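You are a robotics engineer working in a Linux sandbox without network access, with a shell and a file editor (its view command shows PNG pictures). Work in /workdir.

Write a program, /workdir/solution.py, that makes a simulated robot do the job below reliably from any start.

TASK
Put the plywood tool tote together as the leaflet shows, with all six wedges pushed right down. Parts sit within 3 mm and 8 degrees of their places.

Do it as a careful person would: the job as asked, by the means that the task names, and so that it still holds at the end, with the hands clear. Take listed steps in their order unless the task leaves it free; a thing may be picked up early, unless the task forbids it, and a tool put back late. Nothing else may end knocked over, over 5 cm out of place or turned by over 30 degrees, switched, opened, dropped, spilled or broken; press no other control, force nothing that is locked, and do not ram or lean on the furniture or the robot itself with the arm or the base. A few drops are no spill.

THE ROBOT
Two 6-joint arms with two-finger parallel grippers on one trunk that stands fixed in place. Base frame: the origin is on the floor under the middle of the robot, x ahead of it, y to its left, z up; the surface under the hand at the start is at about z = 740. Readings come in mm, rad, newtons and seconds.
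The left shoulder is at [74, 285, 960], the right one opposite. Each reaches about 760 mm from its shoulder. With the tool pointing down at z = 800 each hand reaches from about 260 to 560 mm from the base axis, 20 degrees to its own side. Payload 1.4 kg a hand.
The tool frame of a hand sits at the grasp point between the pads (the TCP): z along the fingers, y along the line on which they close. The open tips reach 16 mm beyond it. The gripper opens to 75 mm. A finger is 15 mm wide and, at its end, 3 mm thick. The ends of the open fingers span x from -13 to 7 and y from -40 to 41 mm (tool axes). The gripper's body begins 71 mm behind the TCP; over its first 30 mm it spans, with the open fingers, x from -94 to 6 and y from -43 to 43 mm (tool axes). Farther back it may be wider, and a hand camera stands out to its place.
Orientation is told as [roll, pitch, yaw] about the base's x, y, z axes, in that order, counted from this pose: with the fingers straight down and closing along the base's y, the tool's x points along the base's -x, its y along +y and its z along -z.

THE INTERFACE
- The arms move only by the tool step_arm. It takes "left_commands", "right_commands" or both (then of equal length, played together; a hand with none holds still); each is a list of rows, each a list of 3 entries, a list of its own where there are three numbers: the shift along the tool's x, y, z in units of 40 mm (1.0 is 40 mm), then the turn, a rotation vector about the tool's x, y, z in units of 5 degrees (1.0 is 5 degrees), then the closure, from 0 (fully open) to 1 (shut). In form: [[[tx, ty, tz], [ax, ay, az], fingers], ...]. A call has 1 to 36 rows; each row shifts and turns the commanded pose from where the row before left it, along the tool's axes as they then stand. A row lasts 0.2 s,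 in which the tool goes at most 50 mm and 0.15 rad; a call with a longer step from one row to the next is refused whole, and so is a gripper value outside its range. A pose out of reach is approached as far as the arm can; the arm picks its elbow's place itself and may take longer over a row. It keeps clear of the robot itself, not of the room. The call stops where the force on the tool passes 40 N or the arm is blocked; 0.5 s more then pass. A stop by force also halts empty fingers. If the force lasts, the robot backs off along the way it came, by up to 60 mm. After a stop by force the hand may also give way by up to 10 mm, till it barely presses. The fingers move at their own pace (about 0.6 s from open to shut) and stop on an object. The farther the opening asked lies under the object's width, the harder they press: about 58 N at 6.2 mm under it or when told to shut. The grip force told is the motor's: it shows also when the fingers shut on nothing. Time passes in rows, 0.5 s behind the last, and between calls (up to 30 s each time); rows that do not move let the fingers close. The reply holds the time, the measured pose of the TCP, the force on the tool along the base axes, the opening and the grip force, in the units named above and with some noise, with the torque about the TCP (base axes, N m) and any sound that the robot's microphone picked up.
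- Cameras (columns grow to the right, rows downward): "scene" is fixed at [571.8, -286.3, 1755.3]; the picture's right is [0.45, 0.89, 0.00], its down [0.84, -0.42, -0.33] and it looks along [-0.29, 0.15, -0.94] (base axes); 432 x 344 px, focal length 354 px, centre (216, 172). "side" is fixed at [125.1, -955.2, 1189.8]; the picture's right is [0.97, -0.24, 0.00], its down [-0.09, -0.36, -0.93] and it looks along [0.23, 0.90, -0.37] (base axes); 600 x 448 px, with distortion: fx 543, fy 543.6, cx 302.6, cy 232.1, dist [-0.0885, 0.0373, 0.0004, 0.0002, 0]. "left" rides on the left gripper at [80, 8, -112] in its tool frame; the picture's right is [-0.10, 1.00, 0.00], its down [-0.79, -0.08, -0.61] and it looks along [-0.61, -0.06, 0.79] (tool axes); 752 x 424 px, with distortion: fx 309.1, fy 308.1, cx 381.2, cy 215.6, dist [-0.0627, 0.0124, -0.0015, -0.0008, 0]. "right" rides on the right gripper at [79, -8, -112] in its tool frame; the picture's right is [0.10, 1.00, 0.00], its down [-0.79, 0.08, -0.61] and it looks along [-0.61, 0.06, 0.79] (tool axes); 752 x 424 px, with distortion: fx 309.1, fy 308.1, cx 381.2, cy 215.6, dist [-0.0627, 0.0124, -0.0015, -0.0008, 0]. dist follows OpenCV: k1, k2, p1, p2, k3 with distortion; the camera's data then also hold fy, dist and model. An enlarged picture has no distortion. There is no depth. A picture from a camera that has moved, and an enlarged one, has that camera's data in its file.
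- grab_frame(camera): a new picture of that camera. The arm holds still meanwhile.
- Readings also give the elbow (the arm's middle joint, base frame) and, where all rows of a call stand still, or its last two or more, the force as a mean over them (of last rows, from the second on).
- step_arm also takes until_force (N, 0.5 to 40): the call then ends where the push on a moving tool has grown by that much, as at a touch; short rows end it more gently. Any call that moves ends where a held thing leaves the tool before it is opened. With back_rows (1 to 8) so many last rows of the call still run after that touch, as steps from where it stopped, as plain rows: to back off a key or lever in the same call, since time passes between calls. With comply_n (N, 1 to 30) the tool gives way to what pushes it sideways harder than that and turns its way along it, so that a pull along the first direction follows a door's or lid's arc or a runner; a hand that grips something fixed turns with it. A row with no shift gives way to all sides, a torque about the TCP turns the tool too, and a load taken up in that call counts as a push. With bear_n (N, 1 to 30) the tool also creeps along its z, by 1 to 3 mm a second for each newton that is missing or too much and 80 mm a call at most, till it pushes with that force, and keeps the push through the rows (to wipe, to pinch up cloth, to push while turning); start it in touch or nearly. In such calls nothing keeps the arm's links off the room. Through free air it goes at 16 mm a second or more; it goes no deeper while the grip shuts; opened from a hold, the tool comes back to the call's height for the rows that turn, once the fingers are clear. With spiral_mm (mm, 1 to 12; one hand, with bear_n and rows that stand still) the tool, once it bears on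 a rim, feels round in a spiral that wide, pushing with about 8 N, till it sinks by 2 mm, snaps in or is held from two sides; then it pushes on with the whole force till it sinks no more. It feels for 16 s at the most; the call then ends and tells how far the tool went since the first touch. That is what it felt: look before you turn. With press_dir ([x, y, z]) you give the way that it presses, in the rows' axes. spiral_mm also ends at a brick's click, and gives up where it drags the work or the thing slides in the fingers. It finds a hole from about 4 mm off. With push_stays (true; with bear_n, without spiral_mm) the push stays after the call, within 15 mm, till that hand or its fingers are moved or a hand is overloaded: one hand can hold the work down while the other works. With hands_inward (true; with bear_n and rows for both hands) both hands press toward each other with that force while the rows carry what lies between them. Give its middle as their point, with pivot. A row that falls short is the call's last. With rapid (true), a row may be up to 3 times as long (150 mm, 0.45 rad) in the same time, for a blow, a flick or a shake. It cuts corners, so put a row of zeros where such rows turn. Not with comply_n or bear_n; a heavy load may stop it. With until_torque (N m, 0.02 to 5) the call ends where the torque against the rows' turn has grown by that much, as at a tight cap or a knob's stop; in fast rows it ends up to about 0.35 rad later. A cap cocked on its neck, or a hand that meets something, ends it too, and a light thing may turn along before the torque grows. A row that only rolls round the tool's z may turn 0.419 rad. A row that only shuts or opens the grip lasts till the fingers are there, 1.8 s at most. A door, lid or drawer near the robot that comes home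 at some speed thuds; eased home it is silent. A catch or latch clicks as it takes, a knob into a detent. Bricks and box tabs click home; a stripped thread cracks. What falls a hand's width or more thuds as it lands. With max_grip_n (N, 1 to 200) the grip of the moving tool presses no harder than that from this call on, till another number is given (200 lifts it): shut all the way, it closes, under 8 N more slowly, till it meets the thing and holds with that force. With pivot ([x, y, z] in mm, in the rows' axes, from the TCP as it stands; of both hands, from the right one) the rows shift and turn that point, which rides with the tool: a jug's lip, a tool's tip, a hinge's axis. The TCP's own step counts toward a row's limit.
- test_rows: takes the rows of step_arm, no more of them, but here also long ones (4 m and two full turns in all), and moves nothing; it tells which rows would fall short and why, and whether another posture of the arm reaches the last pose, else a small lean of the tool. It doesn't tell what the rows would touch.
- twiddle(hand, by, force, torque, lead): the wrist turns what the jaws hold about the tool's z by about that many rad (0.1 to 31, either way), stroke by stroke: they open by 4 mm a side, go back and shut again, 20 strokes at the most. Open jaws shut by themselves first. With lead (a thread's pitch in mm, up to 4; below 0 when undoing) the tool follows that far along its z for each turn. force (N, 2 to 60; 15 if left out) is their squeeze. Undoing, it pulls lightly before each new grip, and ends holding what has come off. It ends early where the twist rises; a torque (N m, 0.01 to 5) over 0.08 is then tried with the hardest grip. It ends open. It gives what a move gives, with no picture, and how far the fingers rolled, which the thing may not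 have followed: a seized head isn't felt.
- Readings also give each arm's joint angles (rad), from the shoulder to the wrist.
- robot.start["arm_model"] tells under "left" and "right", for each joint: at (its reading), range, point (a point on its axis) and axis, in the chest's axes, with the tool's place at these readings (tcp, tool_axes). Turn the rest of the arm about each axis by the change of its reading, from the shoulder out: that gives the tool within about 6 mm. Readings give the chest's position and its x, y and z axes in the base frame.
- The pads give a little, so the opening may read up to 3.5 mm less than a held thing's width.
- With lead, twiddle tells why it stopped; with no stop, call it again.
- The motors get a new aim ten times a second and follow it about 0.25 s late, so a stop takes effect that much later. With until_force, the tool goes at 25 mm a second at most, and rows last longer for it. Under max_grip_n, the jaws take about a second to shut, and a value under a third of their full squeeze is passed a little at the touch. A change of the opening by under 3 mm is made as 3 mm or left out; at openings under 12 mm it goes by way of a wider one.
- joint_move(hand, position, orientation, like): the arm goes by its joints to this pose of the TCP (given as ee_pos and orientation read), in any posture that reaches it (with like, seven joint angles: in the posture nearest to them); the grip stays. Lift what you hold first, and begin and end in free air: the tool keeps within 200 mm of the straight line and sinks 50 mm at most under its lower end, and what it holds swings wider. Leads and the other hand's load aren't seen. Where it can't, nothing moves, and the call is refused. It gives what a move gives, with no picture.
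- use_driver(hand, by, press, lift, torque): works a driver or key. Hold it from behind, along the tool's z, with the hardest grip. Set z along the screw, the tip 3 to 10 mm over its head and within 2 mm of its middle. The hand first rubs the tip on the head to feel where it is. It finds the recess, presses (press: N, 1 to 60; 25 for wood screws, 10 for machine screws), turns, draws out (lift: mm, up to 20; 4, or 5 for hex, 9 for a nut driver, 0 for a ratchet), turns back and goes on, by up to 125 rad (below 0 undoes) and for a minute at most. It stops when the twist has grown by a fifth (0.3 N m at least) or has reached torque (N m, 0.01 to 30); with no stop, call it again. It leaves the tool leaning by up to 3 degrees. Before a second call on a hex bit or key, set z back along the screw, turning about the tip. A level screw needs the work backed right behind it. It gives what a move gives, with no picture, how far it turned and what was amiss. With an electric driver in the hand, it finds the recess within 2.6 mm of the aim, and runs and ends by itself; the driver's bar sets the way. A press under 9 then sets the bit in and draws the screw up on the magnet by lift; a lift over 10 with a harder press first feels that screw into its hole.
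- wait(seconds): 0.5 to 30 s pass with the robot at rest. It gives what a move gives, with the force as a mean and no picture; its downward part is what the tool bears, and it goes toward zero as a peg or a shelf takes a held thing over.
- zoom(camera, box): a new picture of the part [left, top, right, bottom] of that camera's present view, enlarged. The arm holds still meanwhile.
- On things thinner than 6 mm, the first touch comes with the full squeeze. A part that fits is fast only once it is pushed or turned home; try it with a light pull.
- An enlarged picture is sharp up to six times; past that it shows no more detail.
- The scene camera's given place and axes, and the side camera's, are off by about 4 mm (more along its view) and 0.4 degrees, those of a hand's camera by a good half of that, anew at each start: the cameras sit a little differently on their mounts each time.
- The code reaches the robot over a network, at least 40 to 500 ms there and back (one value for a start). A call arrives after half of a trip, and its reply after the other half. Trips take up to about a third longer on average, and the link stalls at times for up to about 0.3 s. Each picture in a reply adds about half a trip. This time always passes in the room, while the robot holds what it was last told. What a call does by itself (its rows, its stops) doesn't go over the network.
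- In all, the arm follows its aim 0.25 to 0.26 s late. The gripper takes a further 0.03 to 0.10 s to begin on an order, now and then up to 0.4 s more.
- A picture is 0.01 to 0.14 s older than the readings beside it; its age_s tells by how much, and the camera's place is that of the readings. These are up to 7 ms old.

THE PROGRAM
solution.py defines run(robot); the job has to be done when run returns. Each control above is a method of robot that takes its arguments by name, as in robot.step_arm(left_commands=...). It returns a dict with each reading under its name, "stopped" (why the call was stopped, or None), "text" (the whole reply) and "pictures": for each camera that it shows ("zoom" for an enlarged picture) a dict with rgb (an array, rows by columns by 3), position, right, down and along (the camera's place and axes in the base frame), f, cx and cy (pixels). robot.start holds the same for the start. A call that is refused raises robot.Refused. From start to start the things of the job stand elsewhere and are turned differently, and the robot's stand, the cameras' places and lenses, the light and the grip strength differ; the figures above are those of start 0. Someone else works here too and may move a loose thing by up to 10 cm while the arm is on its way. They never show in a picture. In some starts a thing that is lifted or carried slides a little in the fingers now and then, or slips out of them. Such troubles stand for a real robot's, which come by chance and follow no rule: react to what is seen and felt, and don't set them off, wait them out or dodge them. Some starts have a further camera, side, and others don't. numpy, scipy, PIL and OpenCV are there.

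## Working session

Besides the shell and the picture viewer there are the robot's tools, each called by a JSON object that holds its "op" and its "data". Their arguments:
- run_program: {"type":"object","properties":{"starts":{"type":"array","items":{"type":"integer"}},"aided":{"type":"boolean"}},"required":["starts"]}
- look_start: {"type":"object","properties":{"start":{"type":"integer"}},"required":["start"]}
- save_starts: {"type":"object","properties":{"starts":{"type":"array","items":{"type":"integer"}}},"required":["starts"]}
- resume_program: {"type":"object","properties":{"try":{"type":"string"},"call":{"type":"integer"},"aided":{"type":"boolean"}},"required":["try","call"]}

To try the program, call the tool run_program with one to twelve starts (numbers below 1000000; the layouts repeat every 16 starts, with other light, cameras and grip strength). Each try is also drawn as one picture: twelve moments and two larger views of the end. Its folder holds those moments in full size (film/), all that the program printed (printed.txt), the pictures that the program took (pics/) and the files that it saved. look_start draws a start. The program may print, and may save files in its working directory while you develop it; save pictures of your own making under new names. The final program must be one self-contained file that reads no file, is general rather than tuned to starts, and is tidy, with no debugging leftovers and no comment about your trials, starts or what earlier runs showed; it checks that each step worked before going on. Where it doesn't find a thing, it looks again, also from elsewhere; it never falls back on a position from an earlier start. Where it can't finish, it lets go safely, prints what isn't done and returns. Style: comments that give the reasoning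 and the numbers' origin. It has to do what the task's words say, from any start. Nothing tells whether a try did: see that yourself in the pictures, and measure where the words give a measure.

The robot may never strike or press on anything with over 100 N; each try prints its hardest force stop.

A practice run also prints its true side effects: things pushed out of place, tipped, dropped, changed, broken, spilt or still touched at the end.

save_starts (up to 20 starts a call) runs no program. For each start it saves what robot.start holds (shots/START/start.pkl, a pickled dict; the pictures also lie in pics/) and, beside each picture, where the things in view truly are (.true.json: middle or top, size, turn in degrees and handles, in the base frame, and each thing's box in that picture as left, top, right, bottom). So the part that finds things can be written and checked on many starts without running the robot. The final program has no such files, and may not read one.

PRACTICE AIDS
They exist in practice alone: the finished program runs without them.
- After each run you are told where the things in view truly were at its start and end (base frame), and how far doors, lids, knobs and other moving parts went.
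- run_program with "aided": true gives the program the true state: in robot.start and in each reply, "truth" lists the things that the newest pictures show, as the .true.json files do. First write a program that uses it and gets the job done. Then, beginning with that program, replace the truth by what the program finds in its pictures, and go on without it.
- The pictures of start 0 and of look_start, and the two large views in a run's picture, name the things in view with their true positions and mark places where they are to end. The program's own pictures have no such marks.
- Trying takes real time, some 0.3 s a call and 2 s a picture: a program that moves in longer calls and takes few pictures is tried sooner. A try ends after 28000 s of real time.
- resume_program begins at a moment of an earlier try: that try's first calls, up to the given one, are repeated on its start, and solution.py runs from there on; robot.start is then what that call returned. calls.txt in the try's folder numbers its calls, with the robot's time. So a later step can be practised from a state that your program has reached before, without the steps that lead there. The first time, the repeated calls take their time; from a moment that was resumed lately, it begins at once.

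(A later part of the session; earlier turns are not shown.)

```bash
cd /workdir; cat src/g_bench.py
```

```text
# ---------------------------------------------------------------------------
# The bench: what is known to be on it, looking at it, and moving over it
# ---------------------------------------------------------------------------

# What the joints' clearances leave a built-in part: mm along and degrees about its own axes.
PLAY = {END: ((0.5, 0.5, 0), (0.3, 0, 0.3)), SIDE: ((0.5, 0.6, 0.2), (0.7, 0, 0.3)), DIVIDER: ((0.6, 0.6, 0.2), (0.7, 0, 0.4)),
        BAR: ((1.0, 0.6, 0.4), (0, 0, 0.3)), WEDGE: ((0.4, 0.3, 0.3), (0, 0, 0))}


def clearance(centres, radii, bodies, most=30.0, table=True):
    """The room, up to most, between each ball (poses, balls) and the table or any of the bodies."""
    points, radii = centres.reshape(-1, 3), np.tile(radii, len(centres))
    room = np.minimum(points[:, 2] - TABLE - radii, most) if table else np.full(len(points), float(most))
    low, high = points.min(0) - most - radii.max(), points.max(0) + most + radii.max()
    for body in bodies:
        T, shape = body.T, body.shape
        middle = apply(T, shape.middle)
        if norm(middle - np.clip(middle, low, high)) < shape.radius:
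            local = apply(inv(T), points)
            near = np.maximum(shape.low - local, local - shape.high).max(1) - radii < most
            if near.any():
                room[near] = np.minimum(room[near], shape.distance(local[near]) - radii[near])
    return room.reshape(centres.shape[:2])


def travel_time(a, b):
    """A rough measure, in rad, of the way between angles."""
    return (np.abs(a - b) * (1.5, 1.5, 1.2, 1, 1, 1)).max(-1)


class Bench:
    def __init__(self, robot):
        start = robot.start
        self.robot = robot
        self.arms = left, right = Arm(robot, "left"), Arm(robot, "right")
        left.other, right.other = right, left
        self.scene = Body("scene", None, camera_pose(start["pictures"]["scene"]))
        self.lenses = {name: lens_of(start["pictures"][name]) for name in ("scene", "left", "right")}
        self.trunk = Body("trunk", TRUNK, pose(start["chest position"]), margin=5)
        for camera in (self.scene, left.camera, right.camera):
            camera.tan = usual_tan(Picture(start["pictures"][camera.name], camera))
        self.things = []
        self.steps = []         # the seats of each step of the leaflet
        self.waiting = None     # a part that has been put down only to be taken in another grip
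        self.missing = []       # parts that have gone astray, each where it was last known
        self.doubted = set()    # things that a picture has not shown in their place
        self.random = np.random.default_rng(0)

    # Looking

    def group(self, root):
        return [thing for thing in self.things if thing.rides_on(root)]

    def hiders(self):
        return self.things + [self.trunk] + self.arms[0].bodies + self.arms[1].bodies

    def zoom_box(self, camera, points, margin):
        """The part of the camera's picture that holds the points with margin mm around them."""
        whole = Picture(self.lenses[camera.name], camera)
        pixels, depth = whole.project(np.atleast_2d(points))
        low, high = pixels.min(0), pixels.max(0)
        share = ((high - low + 2 * margin * whole.f / max(depth.min(), 50)) / whole.size).max()
        half = np.clip(share, 1 / 6, 1) * whole.size / 2        # a picture is sharp up to six times
        middle = np.clip((low + high) / 2, half, whole.size - half)
        return np.r_[middle - half, middle + half].round()

    def picture(self, camera, points=None, margin=30):
        if points is None:
            return Picture(self.robot.grab_frame(camera=camera.name)["pictures"][camera.name], camera)
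        box = self.zoom_box(camera, points, margin).astype(int).tolist()
        return Picture(self.robot.zoom(camera=camera.name, box=box)["pictures"]["zoom"], camera)

    def imagined(self, camera, points=None, margin=30):
        lens = self.lenses[camera.name]
        if points is not None:
            box = self.zoom_box(camera, points, margin)
            times = lens["size"][0] / (box[2] - box[0])
            lens = {"f": lens["f"] * times, "cx": (lens["cx"] - box[0]) * times, "cy": (lens["cy"] - box[1]) * times,
                    "size": lens["size"]}
        return Picture(lens, camera)

    def in_view(self, pictures):
        return [thing for thing in self.things if thing.shape is not LEAFLET and any(
            p.within(*p.project(apply(thing.T, thing.shape.outline))).sum() > 3 for p in pictures)]

    def count_seen(self, picture, body):
        """How many of the body's edge points the picture should show."""
        return len(Fit([picture], [body], self.hiders(), {}, 0)._points(picture)[0])

    def freedoms(self, pictures, shown, free):
        """Besides the free bodies, the hands are loose, the tote's parts have their play, and
        the things on the table are a little loose even where nothing has moved them."""
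        bases = {t: on_table(t.slack, t.slack / 2) for t in self.things if t.parent is None and any(s.rides_on(t) for s in shown)}
        bases.update({t: loose(*PLAY[t.shape], t.T) for t in shown if t.home is not None})
        bases.update({a.hand: a.looseness() for a in self.arms if a.held in shown or any(p.camera is a.camera for p in pictures)})
        return {**bases, **free}

    def fit(self, pictures, free=None, tries=2):
        """Puts the hands, the free bodies and all else in view where the pictures show them."""
        shown, free = self.in_view(pictures), free or {}
        if not shown:
            raise Trouble("nothing known is in view")
        for part in shown:
            if part.home is not None and part not in free:
                part.local = part.home
        bases = self.freedoms(pictures, shown, free)
        fit = Fit(pictures, shown, self.hiders(), bases, tries)
        pushed = {root: self.pushed_to(fit, root) for root in bases if root in self.things and root.parent is None}
        if any(T is not None for T in pushed.values()):
            fit.undo()
            for root, T in pushed.items():
                root.T = root.T if T is None else T
            fit = Fit(pictures, shown, self.hiders(), bases, tries)
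        for arm in self.arms:
            if arm.hand in bases:
                span = fit.spans[fit.free.index(arm.hand)]
                arm.learn(bases[arm.hand], fit.z[span], fit.spread[span, span])
        if fit.agrees(shown, 100, 0.65):        # a fit that is good as a whole also shows what has gone from its place
            self.doubted |= {t for t in shown if fit.seen(t)[0] >= 25 and fit.seen(t)[1] < 0.35}
            self.doubted -= {t for t in shown if fit.agrees([t], 25, 0.6)}
        return fit

    def pushed_to(self, fit, root):
        """Where a thing is, if the fit found few of its edges and clearly more are found up to 30 mm away."""
        group = [thing for thing in fit.shown if thing.rides_on(root)]
        count, share = fit.seen(*group)
        if count < 25 or share > 0.7:
            return None
        wider = Fit(fit.pictures, group, self.hiders(), {root: on_table(11, 25 if root.shape is WEDGE else 4)}, 4)
        T = root.T
        wider.undo()
        return T if wider.agrees(group, 25, max(share + 0.15, 0.62)) else None

    # Moving

    def obstacles(self, arm, but=(), other=True):
        bodies = [t for t in self.things if t is not arm.held and t not in but] + [self.trunk]
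        return bodies + arm.other.bodies if other else [b for b in bodies if b is not arm.other.held]

    def room(self, arm, q, bodies, table=True):
        """The least room round the arm and what it holds, at each of the angles q."""
        return clearance(*arm.balls(q, arm.opening), bodies, table=table).min(1)

    def raised(self, arm, q, height):
        """Angles that have the hand so much higher, drawn in as far as that needs."""
        T = forward(q, arm.foot)[0]
        inward = unit((arm.foot - T[:3, 3]) * (1, 1, 0))
        tried = inverse(np.array([shifted(T, height * Z + back * inward) for back in range(0, 200, 20)]), arm.foot)
        good = spare(tried) > min(spare(q), 5 * DEG) - DEG
        return tried[good.argmax()] if good.any() else q

    def escape(self, arm, q, bodies):
        """Steps of a few mm out of a tight place, each the best of many for room and height, till 45 mm are free."""
        def merit(qs):
            room = clearance(*arm.balls(qs, arm.opening), bodies, 50).min(1)
            return room + 0.25 * forward(qs, arm.foot)[0][:, 2, 3], room

        steps = [q]
        while len(steps) < 25 and merit(steps[-1][None])[1][0] < 45:
            tried = steps[-1] + self.random.uniform(-1, 1, (120, 6)) * np.array([1, 1, 1.5, 2, 2, 3]) * DEG
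            tried = np.vstack([steps[-1], tried[spare(tried) > min(spare(steps[-1]), 3 * DEG)]])
            steps.append(tried[merit(tried)[0].argmax()])
        return steps

    def is_clear(self, arm, corners, bodies):
        """Whether the way through the corners keeps 20 mm clear, or gains room from where it begins and ends."""
        path = np.vstack([corners[0]] + [np.linspace(a, b, int(travel_time(a, b) / (2.5 * DEG)) + 2)[1:]
                                         for a, b in zip(corners, corners[1:])])
        gone = np.r_[0, np.cumsum(travel_time(path[1:], path[:-1]))]
        room = self.room(arm, path, bodies)
        return (room >= np.minimum(np.minimum(room[0] + 60 * gone, room[-1] + 60 * (gone[-1] - gone)), 20) - 1).all()

    def route(self, arm, goal, bodies):
        """Corners of a free way by the joints, or None. The straight way is tried first, then ever
        higher ones; then the same from outside the tight places at either end, and with detours."""
        if self.is_clear(arm, [arm.q, goal], bodies):
            return [goal]
        for tight in (False, True):
            out, back = (self.escape(arm, q, bodies) if tight else [q] for q in (arm.q, goal))
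            ways = [[out[-1], self.raised(arm, out[-1], a), self.raised(arm, back[-1], b), back[-1]]
                    for a, b in itertools.product((0, 50, 110, 190), repeat=2)]
            detours = [way[:2] + [(way[1] + way[2]) / 2 + self.random.normal(0, (0.35, 0.4, 0.3, 0.4, 0.4, 0.5))] + way[2:]
                       for way in ways * 12 * tight]
            for options in (ways, [way for way in detours if spare(way[2]) > 0.1]):
                for way in sorted(options, key=lambda w: travel_time(np.array(w[1:]), np.array(w[:-1])).sum()):
                    if self.is_clear(arm, way, bodies):
                        return out[1:] + way[1:-1] + back[::-1]
        return None

    def go_by(self, arm, corners):
        if not corners:
            raise Trouble(f"the {arm.side} arm has no free way")
        must(arm.follow(corners, lambda qs: self.room(arm, qs, self.obstacles(arm))))

    def travel(self, arm, goal, unseen=()):
        """Takes the arm to the angles, after sending the other away if that is in the way."""
        bodies = self.obstacles(arm) + list(unseen)
        corners = self.room(arm, goal, arm.other.bodies, table=False)[0] > 20 and self.route(arm, goal, bodies)
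        if not corners and not arm.other.busy:
            self.park(arm.other)
            corners = self.route(arm, goal, bodies)
        self.go_by(arm, corners)

    def park(self, arm, swing=15):
        """Draws the arm in with the fingers down, 280 mm over the table, swung so far to its own side."""
        goal = np.array([arm.sign * swing, -20, 105, 85, 0, 0]) * DEG
        if travel_time(arm.q, goal) > 4 * DEG:
            self.go_by(arm, self.route(arm, goal, self.obstacles(arm)))

    def viewpoints(self, arm, point, near, far, lowest):
        """Angles at which the hand's camera has the point in the free part of its picture."""
        count = 6000
        low, high = (-np.pi, lowest * DEG, -np.pi, -20 * DEG, -22 * DEG), (np.pi, np.pi / 2, np.pi, 0, 22 * DEG)
        azimuth, height, spin, tip, pan = self.random.uniform(low, high, (count, 5)).T
        toward = Rotation.from_euler("ZYZ", np.c_[azimuth, np.pi / 2 + height, spin])
        T = np.tile(np.eye(4), (count, 1, 1))
        T[:, :3, :3] = (toward * Rotation.from_euler("XY", np.c_[tip, pan])).as_matrix()
        T[:, :3, 3] = point - toward.apply(Z) * self.random.uniform(near, far, (count, 1))
        q = arm.reach(T @ inv(arm.camera.local))
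        return q[spare(q) > 10 * DEG]

    def best_of(self, arm, options, is_free, cost, count=30):
        """Of the first options that are free, taken by their nearness, the one whose cost
        is least while the arm is imagined there."""
        way = travel_time(options, arm.q)
        order = np.argsort(way + self.random.uniform(0, 1.5, len(way)))
        best, rated = (np.inf, None), 0
        for chunk in np.array_split(order[:1200], 40):
            for k in chunk[is_free(options[chunk])] if len(chunk) and rated < count else []:
                arm.show(options[k])
                best = min(best, (cost() + 0.15 * way[k], k), key=lambda b: b[0])
                rated += 1
        arm.show(arm.q, arm.aim - arm.q)
        return None if best[1] is None else options[best[1]]

    def go_and_see(self, arm, points, near, far, lowest=45, unknown=0):
        """Brings the hand's camera to where it sees most of the points. Things not found yet may be so high."""
        def missed():
            view = self.imagined(arm.camera)
            seen = view.within(*view.project(points), 15) & unhidden(arm.camera.T[:3, 3], points, self.hiders())
            return 4 * (1 - seen.mean())

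        if arm.opening < 75 and not arm.held:
            arm.set_opening(75)
        unseen = [Body("", Shape([box(150, 900, -700, 700, TABLE - 50, TABLE + unknown)]))] if unknown else []
        bodies = self.obstacles(arm, other=arm.other.busy) + unseen
        q = self.best_of(arm, self.viewpoints(arm, points.mean(0), near, far, lowest),
                         lambda qs: self.room(arm, qs, bodies) > 25, missed, 60)
        if q is None:
            raise Trouble(f"the {arm.side} camera can't get a view")
        self.travel(arm, q, unseen)
        return self.picture(arm.camera)
```

```bash
cd /workdir; cat src/h_survey.py; cat dev/drive.py; cat dev/h.py; cat dev/ed.py; ls dev
```

```text
# ---------------------------------------------------------------------------
# Taking stock of the bench
# ---------------------------------------------------------------------------

WORK_AREA = np.array([165, 760, -620, 620])     # what the arms can reach of the table
HOLDER_SLOTS = {END: 55.0, SIDE: 0.0, DIVIDER: -55.0}


def corners_of(bodies):
    return np.vstack([apply(b.T, b.shape.corners) for b in bodies])


def around(point, reach):
    """The part of the work area within reach of the point."""
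    area = np.repeat(point[:2], 2) + reach * np.array([-1, 1, -1, 1])
    return np.clip(area, np.repeat(WORK_AREA[::2], 2), np.repeat(WORK_AREA[1::2], 2))


class Survey(Bench):
    def of(self, shape):
        return [thing for thing in self.things if thing.shape is shape]

    def overview(self):
        for arm in self.arms:
            if not arm.busy:
                self.park(arm, 105)
        return self.picture(self.scene)

    def hand_view(self, arm, points, near=260, unknown=0):
        """A picture of the points by the hand's camera, with the hand's pose put right by it."""
        picture = self.go_and_see(arm, points, near, near + 80, 50, unknown)
        if self.in_view([picture]):
            self.fit([picture], tries=3)
        return picture

    def hand_views(self, area, unknown):
        """Pictures by the hands' cameras that together cover the area, from its middle outward."""
        spots = [np.linspace(a, b, 2 * int((b - a) / 300) + 3)[1::2] for a, b in (area[:2], area[2:])]
        middle = area.reshape(2, 2).mean(1)
        for x, y in sorted(itertools.product(*spots), key=lambda spot: norm(spot - middle)):
            points = np.array([(x + a, y + b, TABLE) for a in (-100, 0, 100) for b in (-100, 0, 100)])
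            for arm in sorted(self.arms, key=lambda a: -a.sign * y):
                try:
                    if not arm.held:
                        yield self.hand_view(arm, points, 340, unknown)
                        break
                except Trouble:
                    pass

    def spot(self, picture, group, area, turns):
        """Looks for a group of bodies, the first of which carries the others, in the picture."""
        root, before = group[0], group[0].T
        lie = inv(flat_pose(*before[:2, 3], TABLE, heading(before)))
        members = [(body.shape, lie @ body.T) for body in group]
        new = [body for body in group if body not in self.things]
        places = [place @ members[0][1] for place in likely_places(picture, members, area, turns, 8)]
        places = [T for T in places if self.is_vacant(root.shape, T)] if root.shape in LIES else places
        self.things += new
        for root.T in places[:4]:
            zoom = self.picture(picture.camera, corners_of(group), 40)
            if Fit([zoom], group, self.hiders(), {root: on_table(8, 3)}).agrees(group, 60, 0.55):
                self.fit([zoom], {root: on_table(2, 1)})
                return zoom
        root.T = before
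        self.things = [thing for thing in self.things if thing not in new]
        return None

    def survey(self):
        self.things = []
        overview = self.overview()
        self.floor, self.block, self.rest = Body("floor", FLOOR), Body("block", BLOCK), Body("rest", REST)
        self.bar = Body("bar", BAR, pose(27 * Z), self.rest)
        wanted = [(group, WORK_AREA, (0, np.pi)) for group in ([self.floor], [self.block], [self.rest, self.bar])]
        for half in ((60, 620), (-620, -60)):
            holder = Body("holder", HOLDER)
            panels = [Body(name, shape, pose((0, y, 9)), holder)
                      for name, (shape, y) in zip(("end", "side", "divider"), HOLDER_SLOTS.items())]
            wanted.append(([holder] + panels, np.r_[WORK_AREA[:2], half], (0, 2 * np.pi)))
        for group, _, _ in wanted:
            group[0].T = pose(TABLE * Z)
        zooms = [zoom for zoom in (self.spot(overview, *want) for want in wanted) if zoom]
        if not zooms:
            raise Trouble("none of the parts is to be seen")
        roots = [thing for thing in self.things if thing.parent is None]
        self.fit(zooms, {self.scene: loose((4, 4, 6), 0.4), **{root: on_table(6, 1) for root in roots}})
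        behind = max(thing.T[0, 3] for thing in roots if thing.shape is not HOLDER)
        hiders = [Body("", body.shape, body.T, margin=3) for body in self.hiders()]      # as they stood for the overview
        edge = leaflet_edge(overview, (behind, np.mean([root.T[1, 3] for root in roots])), hiders)
        self.things += [Body("leaflet", LEAFLET, edge)] if edge is not None else []
        for group, area, turns in wanted:
            if group[0] not in self.things and not any(self.spot(p, group, area, turns) for p in self.hand_views(area, 165)):
                raise Trouble(f"the {group[0].name} is not to be seen")
        if self.floor.T[1, 0] < 0:      # from here on the floor's x points to the robot's left
            self.floor.T = self.floor.T @ HALF_TURN
        self.floor_place = self.floor.T
        # The table stands square to the robot and comes at least as near as what stands on it.
        feet = corners_of([self.block] + self.of(HOLDER))
        near = feet[:, 0].min()
        sides = [table_side(overview, near, y, hiders) for y in (feet[:, 1].min(), feet[:, 1].max())]
        self.table_top = np.array([(near, sides[0] + 40), (WORK_AREA[1], sides[1] - 40)])
        stretch = np.array([(x, y, 20) for x in np.linspace(-200, 200, 9) for y in (-60, 0, 60)])
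        stretch = apply(self.block.T, stretch)
        self.spot_wedges(self.picture(self.scene, stretch, 10))
        for arm in self.arms:
            self.spot_wedges(self.hand_view(arm, stretch[arm.sign * (stretch[:, 1] - stretch[:, 1].mean()) > -60], unknown=50))
        self.find_wedges(self.block.T[:3, 3])

    def lose(self, part):
        part.ride_on(None)
        part.home = None
        self.things.remove(part)
        self.missing.append(part)
        for seat in itertools.chain(*self.steps):
            seat.part = None if seat.part is part else seat.part

    # Wedges

    def find_wedges(self, near, count=6):
        """Looks on, first round the point near, till so many wedges are known."""
        def views():
            yield self.overview()
            yield from self.hand_views(around(near, 140), 50)
            yield from self.hand_views(WORK_AREA, 50)

        pictures = views()
        while len(self.of(WEDGE)) < count:
            picture = next(pictures, None)
            if picture is None:
                raise Trouble("a wedge is not to be found")
            self.spot_wedges(picture)

    def unexplained(self, picture):
        """The picture's redness, but for the wedges that are known."""
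        known = covered(picture, [wedge.T for wedge in self.of(WEDGE)])
        return redness(picture) * (1 - cv2.dilate(known, np.ones((5, 5), np.uint8)))

    def spot_wedges(self, picture):
        """Takes a close look at each red patch of the picture and adds the wedges that it finds."""
        tried = np.zeros(picture.size[::-1], np.uint8)
        eye, leaflets = picture.camera.T[:3, 3], self.of(LEAFLET)
        while len(self.of(WEDGE)) < 6:
            red = cv2.morphologyEx((self.unexplained(picture) > 0.3).astype(np.uint8), cv2.MORPH_OPEN, np.ones((2, 2)))
            patches = []
            for k, (*_, size) in enumerate((found := cv2.connectedComponentsWithStats(red * (1 - tried)))[2][1:], 1):
                point = on_ray(picture, found[3][k], TABLE + 25)
                area = size * (norm(point - eye) / picture.f[0]) ** 2       # a head's top has 192 square mm
                if (80 < area < 5000 and (np.abs(around(point, 0)[::2] - point[:2]) < 25).all()
                        and unhidden(eye, point[None], leaflets + [self.trunk])[0]):
                    patches.append((min(area, 300), k))
            if not patches:
                return
            patch = (found[1] == max(patches)[1]).astype(np.uint8)
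            pixel = cv2.minMaxLoc(cv2.distanceTransform(patch, cv2.DIST_L2, 3))[3]
            wedge = self.identify(picture.camera, on_ray(picture, pixel, TABLE + 25))
            tried |= cv2.circle(patch * (wedge is None), pixel, 2, 1, -1).astype(np.uint8)

    def identify(self, camera, point):
        """Adds the wedge that the camera sees toward the point, if a close picture shows clearly how it lies."""
        picture = self.picture(camera, point, 45)
        eye, pixel = camera.T[:3, 3], picture.project(point)[0]
        evidence = self.unexplained(picture)
        # Where something stands before the place, a lack of red says nothing.
        grid = np.mgrid[0:picture.size[1]:4, 0:picture.size[0]:4]
        rays = picture.rays(grid[::-1].reshape(2, -1).T)
        free = unhidden(eye, eye + rays / norm(rays, axis=1)[:, None] * norm(point - eye), self.hiders())
        free = cv2.resize(free.reshape(grid.shape[1:]).astype(np.float32), tuple(picture.size.tolist()))
        evidence = np.maximum(evidence, -free)
        hole = loose((0.8, 0.6, 0), (1.5, 1.5, 4), self.block.T)
        guesses = [(T, self.block, hole) for T in self.free_holes()
                   if norm(cross(apply(T, 13 * Z) - eye, unit(point - eye))) < 45]
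        for level in TABLE + np.array([0, 9, 28, DECK_Z]):
            if self.bears(on_ray(picture, pixel, level + 8), level, 25):
                guesses += [(T, None, on_table(1.5, 6)) for T in wedge_guesses(picture, evidence, pixel, level)
                            if self.bears(apply(T, 8 * Z), level, 2) and self.is_vacant(WEDGE, T)]
        best = (0, None)
        for T, parent, play in guesses:
            wedge = Body("wedge", WEDGE, T)
            fit = Fit([picture], [wedge], self.hiders() + [wedge], {wedge: play}, 1)
            mask = covered(picture, [wedge.T]) > 0
            gain = evidence[mask].sum() * (norm(point - eye) / picture.f[0]) ** 2
            clear = fit.agrees([wedge], 22, 0.5) and evidence[mask].sum() > 0.5 * np.abs(evidence[mask]).sum()
            # Being in a hole explains the same patch with fewer free numbers.
            rating = gain + 15 * fit.score + 100 * bool(parent)
            if rating > best[0]:
                wedge.ride_on(parent)
                best = (rating, wedge if clear and gain > 120 else None)
        if best[1]:
            self.things.append(best[1])
        return best[1]

    def free_holes(self):
        holes = [self.block.T @ pose((x, 0, 28)) for x in BLOCK_HOLES]
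        return [T for T in holes if all(norm(wedge.T[:3, 3] - T[:3, 3]) > 10 for wedge in self.of(WEDGE))]

    def bears(self, point, level, reach):
        """Whether there is a surface at that level within reach of the point."""
        under = np.array([(*point[:2], level - 2)]) + reach * np.array([(0, 0, 0), X, -X, Y, -Y])
        return level == TABLE or any(((t.shape.distance(apply(inv(t.T), under)) < 0) &
                                      (t.shape.distance(apply(inv(t.T), under + 4 * Z)) > 0)).any() for t in self.things)

    def is_vacant(self, shape, T):
        return clearance(apply(shifted(T, 3 * Z), shape.outline)[None], np.zeros(len(shape.outline)), self.things).min() > -3


"""dev driver: runs the job with checkpoints; settings in /workdir/dev/cfg.py"""
import h
from h import *
class Enough(Exception): pass
def run(robot):
    cfg={};exec(open('/workdir/dev/cfg.py').read(),cfg)
    h.OV=cfg.get('OV',True)
    h.VERBOSE=cfg.get('VERBOSE',False)
    lib.MOST_TROUBLES=cfg.get('TROUBLES',25)
    robot=begin(robot)
    step=Job.step;n=[0]
    def stepped(job):
        if job.steps: keep(f'ck_{robot.n}',job);say('CHECKPOINT',robot.n,'cpu',round(time.process_time()))
        n[0]+=1
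        if n[0]>cfg.get('STEPS',999): raise Enough('steps used')
        try: return step(job)
        except ValueError: say(traceback.format_exc());raise
    Job.step=stepped
    def main():
        if cfg.get('RESUME'):
            job=load(cfg['RESUME']);attach(job,robot);patch(job);robot.n=int(cfg['RESUME'].split('_')[-1][:-4]);job.troubles=0
        else: job=Job(robot)
        if cfg.get('EXP'): exec(open(cfg['EXP']).read(),{**vars(h),'job':job,'robot':robot});return
        job.work();keep(f'end_{robot.n}',job)
    guarded(main)
"""dev harness: records calls, saves overlays of fits, checkpoints"""
import lib,copyreg,traceback,io
from lib import *
_names={id(v):k for k,v in vars(lib).items() if isinstance(v,Shape)}
for i,s in enumerate(FINGERS): _names[id(s)]=f'FINGERS[{i}]'
for i,s in enumerate(LINKS): _names[id(s)]=f'LINKS[{i}]'
def _shape(n): return eval(n,vars(lib))
copyreg.pickle(Shape,lambda s:(_shape,(_names[id(s)],)))
def _shape_name(s): return _names.get(id(s))
def _none(): return None
class Spy:
    def __init__(s,robot):
        s.robot=robot;s.start=robot.start;s.Refused=robot.Refused;s.n=0;s.time=robot.start['time'];s.last=robot.start;s.truth=robot.start.get('truth');s.log=[];s.worst=0
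    def __reduce__(s): return (_none,())
    def __getattr__(s,name):
        f=getattr(s.robot,name)
        def call(**k):
            s.n+=1
            r=f(**k);s.time=r.get('time',s.time)
            if 'left_ee_pos' in r: s.last=r
            if r.get('truth') is not None and r.get('pictures'): s.truth=r['truth']
            if r.get('stopped'): say('  !! stopped:',r['stopped'])
            t=r.get('text','')
            for line in t.splitlines():
                if 'sound' in line.lower() or 'hear' in line.lower(): say('  !! ',line[:150])
            s.log.append((s.n,name,k,{a:b for a,b in r.items() if a not in('pictures','truth')}))
            return r
        return call
spy=None;LOG=None;OV=True;count=[0]
def say(*a):
    LOG.write(f'[{spy.n:4d} {spy.time:6.1f}] '+' '.join(str(x) for x in a)+'\n');LOG.flush()
lib.say=say
_fit=Bench.fit
def fit(self,pictures,free=None,tries=2,**k):
    before={t:t.T for t in self.things+[a.hand for a in self.arms]};t0=time.process_time()
    pre=dumps((self,pictures,free,tries,k)) if OV=='keep' else None
    f=_fit(self,pictures,free,tries,**k)
    count[0]+=1;tag=f'{spy.n:04d}_{count[0]%10}'
    txt=[]
    for b in f.free:
        if b in before:
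            d=difference(b.T,before[b])
            if norm(d[:3])>1 or norm(d[3:])>DEG: txt.append(f'{b.name[:5]}:{d[:3].round(1).tolist()}{(d[3:]/DEG).round(1).tolist()}'.replace(' ',''))
    sup=' '.join(f'{b.name[:3]}{f.seen(b)[0]}/{f.seen(b)[1]*100:.0f}' for b in f.shown if f.seen(b)[0]>8 and (f.seen(b)[1]<.6 or (free and b in free) or b.name=='floor'))
    say(f'  fit {tag} {"".join(p.camera.name[0] for p in pictures)} {time.process_time()-t0:.1f}s',' '.join(txt),'|',sup)
    if OV:
        ims=[overlay(f,i) for i in range(len(pictures))]
        h=max(i.shape[0] for i in ims)
        cv2.imwrite(f'o{tag}.jpg',np.hstack([np.pad(i,((0,h-i.shape[0]),(0,0),(0,0))) for i in ims])[...,::-1],[1,88])
        if pre: open(f'f{tag}.pkl','wb').write(pre)
    return f
Bench.fit=fit
def _pic(camera,rgb,f,centre,dist,size):
    d={'f':f[0],'fy':f[1],'cx':centre[0]+.5,'cy':centre[1]+.5,'dist':dist,'size':size}
    if rgb is not None: d['rgb']=cv2.imdecode(rgb,1)
    return Picture(d,camera)
copyreg.pickle(Picture,lambda p:(_pic,(p.camera,None if p.rgb is None else cv2.imencode('.png',p.rgb)[1],p.f,p.centre,p.dist,p.size)))
def dumps(x): return pickle.dumps(x)
def keep(name,x): open(name+'.pkl','wb').write(dumps(x))
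def load(path): return pickle.load(open(path,'rb'))
def attach(job,robot):
    job.robot=robot
    for a in job.arms: a.robot=robot
def begin(robot):
    global spy,LOG
    spy=Spy(robot);LOG=open('log.txt','w');return spy
def offline():
    global spy,LOG,OV
    class S: n=0;time=0
    spy=S();LOG=sys.stdout;OV=False
_picture=Bench.picture
PICS=[]
def picture(self,*a,**k):
    p=_picture(self,*a,**k)
    if OV=='keep': keep(f'p{spy.n:04d}',(self,p,a,k))
    return p
Bench.picture=picture
def guarded(f):
    try: f()
    except Exception:
        say(traceback.format_exc());print(traceback.format_exc().strip().splitlines()[-1][:200])
    keep('calls',spy.log)

_run=Arm.run
def run_(self,path):
    r=_run(self,path)
    if VERBOSE: say('      ran',len(path),'lag',((self.aim-self.q)/DEG).round(2),'F',spy.last[self.side+'_wrist_force'])
    return r
VERBOSE=False
Arm.run=run_

def patch(job):
    for a in job.arms:
        for k,v in dict(joints=None,failures=[],push=np.zeros(6),grasp=None,goal=None,tries=0,way_out=None,lie=a.held and a.held.local).items(): a.__dict__.setdefault(k,v)
    if not hasattr(job,'table_top'):
        feet=corners_of([job.block]+job.of(HOLDER));job.table_top=np.array([(feet[:,0].min(),feet[:,1].min()-190),(760,feet[:,1].max()+190)]);job.floor_place=job.floor.T
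    job.__dict__.setdefault('waiting',None);job.__dict__.setdefault('missing',[]);job.__dict__.setdefault('doubted',set())
    if getattr(job,'steps',0) and not hasattr(job.steps[0][0],'kind'): job.steps=job.seats()
def surveyed(s):
    b=load(sorted(glob.glob(f'/workdir/runs/02[01]_start{s}/ck_*.pkl'))[0]);patch(b);return b
def sub(f,a,b):
    f='/workdir/'+f if f.endswith('.py') else '/workdir/src/'+f+'.py'
    s=open(f).read(); assert s.count(a)==1,(f,s.count(a),a); open(f,'w').write(s.replace(a,b))
__pycache__
basic.py
cfg.py
crop.py
crop2.py
drive.py
e1.py
e2.py
e3.py
e4.py
ed.py
exp1.py
h.py
kin.py
lib.py
ortho.py
plot.py
raw.py
sc.py
t1.py
t10.py
t11.py
t12.py
t13.py
t14.py
t15.py
t16.py
t17.py
t18.py
t2.py
t20.py
t21.py
t22.py
t23.py
t24.py
t25.py
t26.py
t27.py
t28.py
t29.py
t3.py
t30.py
t31.py
t32.py
t33.py
t34.py
t35.py
t36.py
t37.py
t38.py
t39.py
t4.py
t5.py
t6.py
t7.py
t8.py
t9.py
```

```bash
cd /workdir; W=200 ./lg 033_start18 400 | head -90
```

```text
[ 400 653.9] in hand [ 0.7 -0.1 0.2 0.1 0.2 0.1] (284, 0.91)
[ 400 653.9] at [64.6 62.1] [[-2.6, -3.7, 0.0], [-2.7, -1.4, 0.0]] [ 1.2 -0.7 0.6]
[ 404 660.6] in hand [0.7 0. 0.2 0.2 0.2 0.1] (279, 0.91)
[ 404 660.6] at [57.4 57.3] [[-1.2, -0.2, 0.0], [-1.2, 0.4, 0.0]] [ 0.1 -0. 0.2]
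[ 409 668.8] in hand [ 0.7 -0.1 0.2 0.1 0.1 0.1] (285, 0.91)
[ 409 668.8] at [61.4 61.1] [[-1.0, -0.0, 0.0], [-1.0, -0.3, 0.0]] [ 0.1 -0.1 -0.1]
[ 412 672.5] in hand [0.6 0. 0.3 0.1 0.2 0.1] (282, 0.92)
[ 412 672.5] at [52.7 54.3] [[2.2, 3.8, 0.0], [2.2, 5.1, 0.0]] [-1.2 0.4 0.4]
[ 414 680.5] stirred 2.5 [-4.1 2.7 0. ]
[ 416 680.5] in hand [ 0.7 -0.1 0.2 0.2 0.3 0.2] (223, 0.91)
[ 416 680.5] at [41.5 39.5] [[-2.1, -11.9, 0.0], [-2.1, -8.0, 0.0]] [ 2.1 -0.5 1.1]
[ 420 686.5] in hand [ 0.7 -0.1 0.1 0.3 0.3 0.2] (225, 0.94)
[ 420 686.5] at [30.3 29.9] [[-0.2, -0.2, 0.0], [-0.2, -0.2, 0.0]] [-0. -0.1 -0. ]
[ 423 689.9] in hand [0.6 0.1 0.2 0.3 0.3 0.2] (212, 0.95)
[ 423 689.9] at [22. 21.9] [[0.5, -0.0, 0.0], [0.5, 0.4, 0.0]] [-0.3 -0. 0.1]
[ 426 693.7] in hand [ 0.4 -0.1 0.5 0.2 0.4 0.2] (182, 0.89)
[ 426 693.7] at [ 0. -0.] [[-0.8, -0.6, 0.0], [-0.8, -0.6, 0.0]] [ 0.3 -0. 0. ]
[ 431 699.1] left at [0.2 0.1] [[-0.6, -0.3, 0.0], [-0.6, -0.3, 0.0]] [-0.7 -0. 0. ] (195, 0.90)
[ 431 699.1] CHECKPOINT 431 cpu 105
[ 431 699.1] ===== side [456. 52. 776.] part [ 516. -312. 749.] right 1.3 left 0 ask 0.0 lean 30 w 9.0
[ 438 710.3] take miss 0.87 [-0.06 -1.28 0.6 0.13 -0.11 0.3 ]
[ 439 711.9] gap 8.4
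[ 441 714.1] in hand [ 0.2 0.1 1. 0.2 0. -0.1] (80, 0.88)
[ 441 714.1] CHECKPOINT 441 cpu 106
[ 444 723.1] in hand [ 0.3 0.2 0.6 -1.1 -0.6 0.5] (81, 0.44)
[ 445 725.1] way side left 0 ask 0.0
[ 447 728.1] doubt with other 0.34
[ 449 728.1] in hand [ 0.6 0.1 0.2 -0.5 0.4 -0.2] (244, 0.36)
[ 449 728.1] at [84.2 77.7] [[-5.2, 0.8, 0.0], [-5.3, 0.9, 0.0]] [-0.3 -1.8 0. ]
[ 453 735.5] in hand [ 0.6 -0. 0.8 -0.2 0.3 -0.3] (241, 0.24)
[ 453 735.5] at [56. 57.1] [[0.2, 0.1, 0.0], [0.2, -0.4, 0.0]] [ 0.4 0.3 -0.1]
[ 456 739.5] in hand [ 0.6 -0.2 0.6 -0.3 0.6 -0.2] (230, 0.29)
[ 456 739.5] at [47.3 46.4] [[-0.7, -0.5, 0.0], [-0.7, -0.5, 0.0]] [-0.2 -0.3 0. ]
[ 459 743.6] in hand [ 0.9 0.3 1.1 -1.1 -0.5 0.5] (221, 0.33)
[ 459 743.6] at [33.9 37.6] [[0.1, 0.4, 0.0], [0.1, 0.7, 0.0]] [-1.3 1. 0.1]
[ 462 747.9] in hand [ 1.9 0.6 1.8 0.2 -0.9 0.2] (210, 0.3)
[ 462 747.9] at [34.2 34.4] [[-0.5, -0.0, 0.0], [-0.5, 1.6, 0.0]] [0.8 0.1 0.5]
[ 464 756.3] stirred 2.5 [-0.9 -0.4 0. ]
[ 466 756.3] in hand [ 1.8 0.2 1.2 -0.7 -1.7 0.5] (219, 0.30)
[ 466 756.3] at [33.5 33.6] [[-0.3, 1.1, 0.0], [-0.3, 0.7, 0.0]] [-1.5 0. -0.1]
[ 468 764.7] stirred 3.5 [-1.8 -0.6 0. ]
[ 470 764.7] in hand [ 2.1 0.1 1.6 0.1 -1.6 -0.3] (219, 0.25)
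[ 470 764.7] at [35.8 32.2] [[-0.6, -0.2, 0.0], [-0.6, -0.6, 0.0]] [ 0.3 -1. -0.1]
[ 472 773.1] stirred 5 [-1.4 -1.2 0. ]
[ 474 773.1] in hand [ 1.7 0.1 0.8 0.2 -2.1 -0.4] (215, 0.27)
[ 474 773.1] at [34. 31.8] [[-0.9, -0.0, 0.0], [-0.9, -0.3, 0.0]] [-0.5 -0.6 -0.1]
[ 477 776.9] in hand [ 2.1 0.1 -0.1 -0.7 -3.4 0.8] (212, 0.32)
[ 477 776.9] at [30.5 34.8] [[-0.0, -0.6, 0.0], [-0.1, 1.1, 0.0]] [-1.6 1.2 0.5]
[ 480 780.9] in hand [ 2.1 0.3 0.3 -0.7 -4. 0.8] (210, 0.31)
[ 480 780.9] at [32.1 32.7] [[-0.7, 0.7, 0.0], [-0.7, 1.5, 0.0]] [-1. 0.2 0.2]
[ 482 789.1] stirred 2.5 [-1.2 -0.5 0. ]
[ 484 789.1] in hand [ 2.4 0.5 1.3 0.6 -4.2 -0.6] (213, 0.28)
[ 484 789.1] at [33.9 32.8] [[-0.5, 0.7, 0.0], [-0.5, -0.7, 0.0]] [ 0.8 -0.3 -0.4]
[ 486 797.7] stirred 3.5 [-1.3 -1. 0. ]
[ 488 797.7] in hand [ 2.1 0.3 1.2 0.3 -3.4 -0.5] (211, 0.26)
[ 488 797.7] at [36.7 29.7] [[-0.9, -0.2, 0.0], [-1.0, 0.0, 0.0]] [-0.8 -1.9 0. ]
[ 490 806.2] stirred 5 [-1.3 -2. 0. ]
[ 492 806.2] in hand [ 2.4 0.4 2. 0.4 -3.1 -0.6] (212, 0.28)
[ 492 806.2] at [36.8 31.4] [[-0.2, -0.5, 0.0], [-0.3, 0.3, 0.0]] [-0.3 -1.5 0.2]
[ 496 812.5] in hand [ 2.6 0.3 2. 0.4 -3. -0.5] (213, 0.29)
[ 496 812.5] at [36.1 34.6] [[-1.4, -0.1, 0.0], [-1.4, 0.2, 0.0]] [-0.2 -0.4 0.1]
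[ 501 821.1] in hand [ 2.8 0.4 2.1 0.3 -2.9 -0.4] (213, 0.26)
[ 501 821.1] at [36.1 34.8] [[-1.5, 0.3, 0.0], [-1.5, 0.1, 0.0]] [-0.1 -0.3 -0. ]
[ 506 829.8] in hand [ 3.1 0.4 2.5 0.6 -2.9 -0.6] (214, 0.30)
[ 506 829.8] at [35.8 34. ] [[-0.9, 0.1, 0.0], [-0.9, 0.2, 0.0]] [ 0.2 -0.5 0. ]
[ 509 833.9] in hand [ 2.9 0.4 2.8 -0.5 -2.5 0.5] (212, 0.31)
[ 509 833.9] at [37.1 32.7] [[-0.8, 0.5, 0.0], [-0.9, 2.0, 0.0]] [-1.6 -1.2 0.4]
[ 511 842.3] stirred 2.5 [-1.4 -0.7 0. ]
[ 513 842.3] in hand [ 2.8 0.1 2.1 0.3 -2.5 -0.2] (212, 0.29)
[ 513 842.3] at [34.6 33.5] [[-0.8, 0.1, 0.0], [-0.8, 0.5, 0.0]] [ 0.6 -0.3 0.1]
[ 515 851.1] stirred 3.5 [-1.8 -1.4 0. ]
[ 517 851.1] in hand [ 2.5 0.6 2.2 -0.6 -2.1 0.2] (219, 0.33)
[ 517 851.1] at [36.4 31.6] [[-1.0, 1.3, 0.0], [-1.0, 1.3, 0.0]] [-1.6 -1.3 -0. ]
[ 519 859.9] stirred 5 [-3.2 -2.2 0. ]
[ 521 859.9] in hand [ 2.7 0.2 2.2 0.2 -2.7 -0.2] (212, 0.29)
[ 521 859.9] at [34.6 32.8] [[-0.9, -0.2, 0.0], [-0.9, 0.7, 0.0]] [-0.5 -0.5 0.2]
[ 521 859.9] TROUBLE the side doesn't go in
[ 521 859.9] CHECKPOINT 521 cpu 126
[ 531 877.4] CHECKPOINT 531 cpu 127
[ 533 886.8] in hand [ 2.7 0.2 2.3 0.1 -2.9 -0.1] (77, 0.38)
[ 534 888.7] way side left 0 ask 0.0
[ 536 893.4] doubt with other 0.36
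[ 538 893.4] in hand [ 2.8 0.3 1.8 0.4 -4.2 -0.2] (237, 0.37)
[ 538 893.4] at [77.6 81.9] [[-0.6, 4.8, 0.0], [-0.7, 3.3, 0.0]] [-0.8 1.2 -0.4]
[ 541 898.5] in hand [ 2.8 0.3 1.6 0.3 -3.6 -0.2] (239, 0.26)
[ 541 898.5] at [61.7 60.2] [[-0.0, 0.2, 0.0], [-0.0, 1.0, 0.0]] [-0.1 -0.4 0.2]
[ 544 902.6] in hand [0.6 0.3 6.1 0.3 9. 0.3] (219, 0.36)
[ 544 902.6] at [75.6 30.2] [[0.5, -0.6, 0.0], [-4.5, 1.2, 0.0]] [ -0.2 -12.5 0.5]
[ 546 914.2] stirred 2.5 [-0.6 -2. 0. ]
[ 548 914.2] in hand [-0.8 -0.2 17.1 -0.2 17.9 -1.2] (220, 0.39)
```

```bash
cd /workdir/runs/033_start18; ls o04[3-6]* ; grep " fit 04[3-6]" log.txt | cut -c1-220
```

```text
o0431_8.jpg
o0434_9.jpg
o0436_0.jpg
o0438_1.jpg
o0441_2.jpg
o0444_3.jpg
o0444_4.jpg
o0447_5.jpg
o0449_6.jpg
o0453_7.jpg
o0456_8.jpg
o0459_9.jpg
o0462_0.jpg
o0466_1.jpg
[ 431  699.1]   fit 0431_8 lr 0.3s side:[0.1,-0.7,-0.3][-0.1,-1.0,0.1] | flo45/87 sid195/91
[ 434  703.9]   fit 0434_9 r 0.1s floor:[-0.2,1.0,0.0][0.0,0.0,0.1] end:[-0.1,1.0,0.0][0.5,-0.1,0.1] wedge:[0.1,1.0,0.0][0.0,0.0,0.1] wedge:[0.2,1.1,0.1][0.0,0.0,0.1] | flo59/81 sid96/98
[ 436  706.6]   fit 0436_0 r 0.1s rest:[0.5,-1.0,0.0][0.0,0.0,0.2] bar:[-0.4,-1.2,0.0][0.0,0.0,-0.2] end:[0.8,-0.7,0.0][0.2,-0.0,0.0] | flo41/80 sid103/83
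[ 438  710.3]   fit 0438_1 r 0.1s  | flo15/80 sid120/90
[ 441  714.1]   fit 0441_2 r 0.1s  | flo25/88 sid80/89
[ 444  723.1]   fit 0444_3 r 0.1s holde:[-1.1,1.7,0.0][0.0,0.0,-0.1] | flo10/100 sid80/34
[ 444  723.1]   fit 0444_4 r 0.1s  | flo10/100 sid81/44
[ 447  728.1]   fit 0447_5 l 0.1s bar:[-0.1,1.2,0.0][0.0,0.0,0.3] holde:[-1.1,-1.1,0.0][0.0,0.0,-0.1] left:[-0.8,0.6,0.3][-0.1,-0.1,-0.1] right:[0.6,-0.4,0.9][0.0,0.0,-0.0] | flo158/81 sid162/44
[ 449  728.1]   fit 0449_6 rl 0.6s holde:[1.7,0.3,0.0][0.0,0.0,-0.1] end:[0.9,-0.4,0.0][-0.2,0.0,-0.3] side:[-0.2,1.4,-0.0][0.5,-0.3,-0.3] | flo160/89 sid244/36
[ 453  735.5]   fit 0453_7 rl 0.6s holde:[-0.9,-0.7,0.0][0.0,0.0,-0.1] end:[-0.2,-0.6,0.0][1.0,-0.1,0.1] end:[-0.0,-2.0,0.0][0.1,-0.0,0.5] | flo165/86 sid241/24
[ 456  739.5]   fit 0456_8 rl 0.6s bar:[0.1,-1.1,0.0][0.0,0.0,0.1] | flo166/87 sid230/29
[ 459  743.6]   fit 0459_9 rl 0.5s bar:[0.1,-1.2,0.0][0.0,0.0,0.1] side:[0.9,-1.2,0.1][-1.3,-1.0,-0.2] | flo165/84 sid221/34
[ 462  747.9]   fit 0462_0 rl 0.6s floor:[-0.8,1.1,0.0][0.0,0.0,-0.1] block:[-0.5,1.1,0.0][0.0,0.0,0.0] rest:[-1.0,1.2,0.0][0.0,0.0,0.1] bar:[-0.2,3.6,0.0][0.0,0.0,-0.3] holde:[-0.7,0.8,0.0][0.0,0.0,-0.1] holde:[-0.8,2.7
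[ 466  756.3]   fit 0466_1 rl 0.6s side:[0.3,-0.2,-0.5][-0.9,-0.7,0.1] | flo167/83 sid219/31
```

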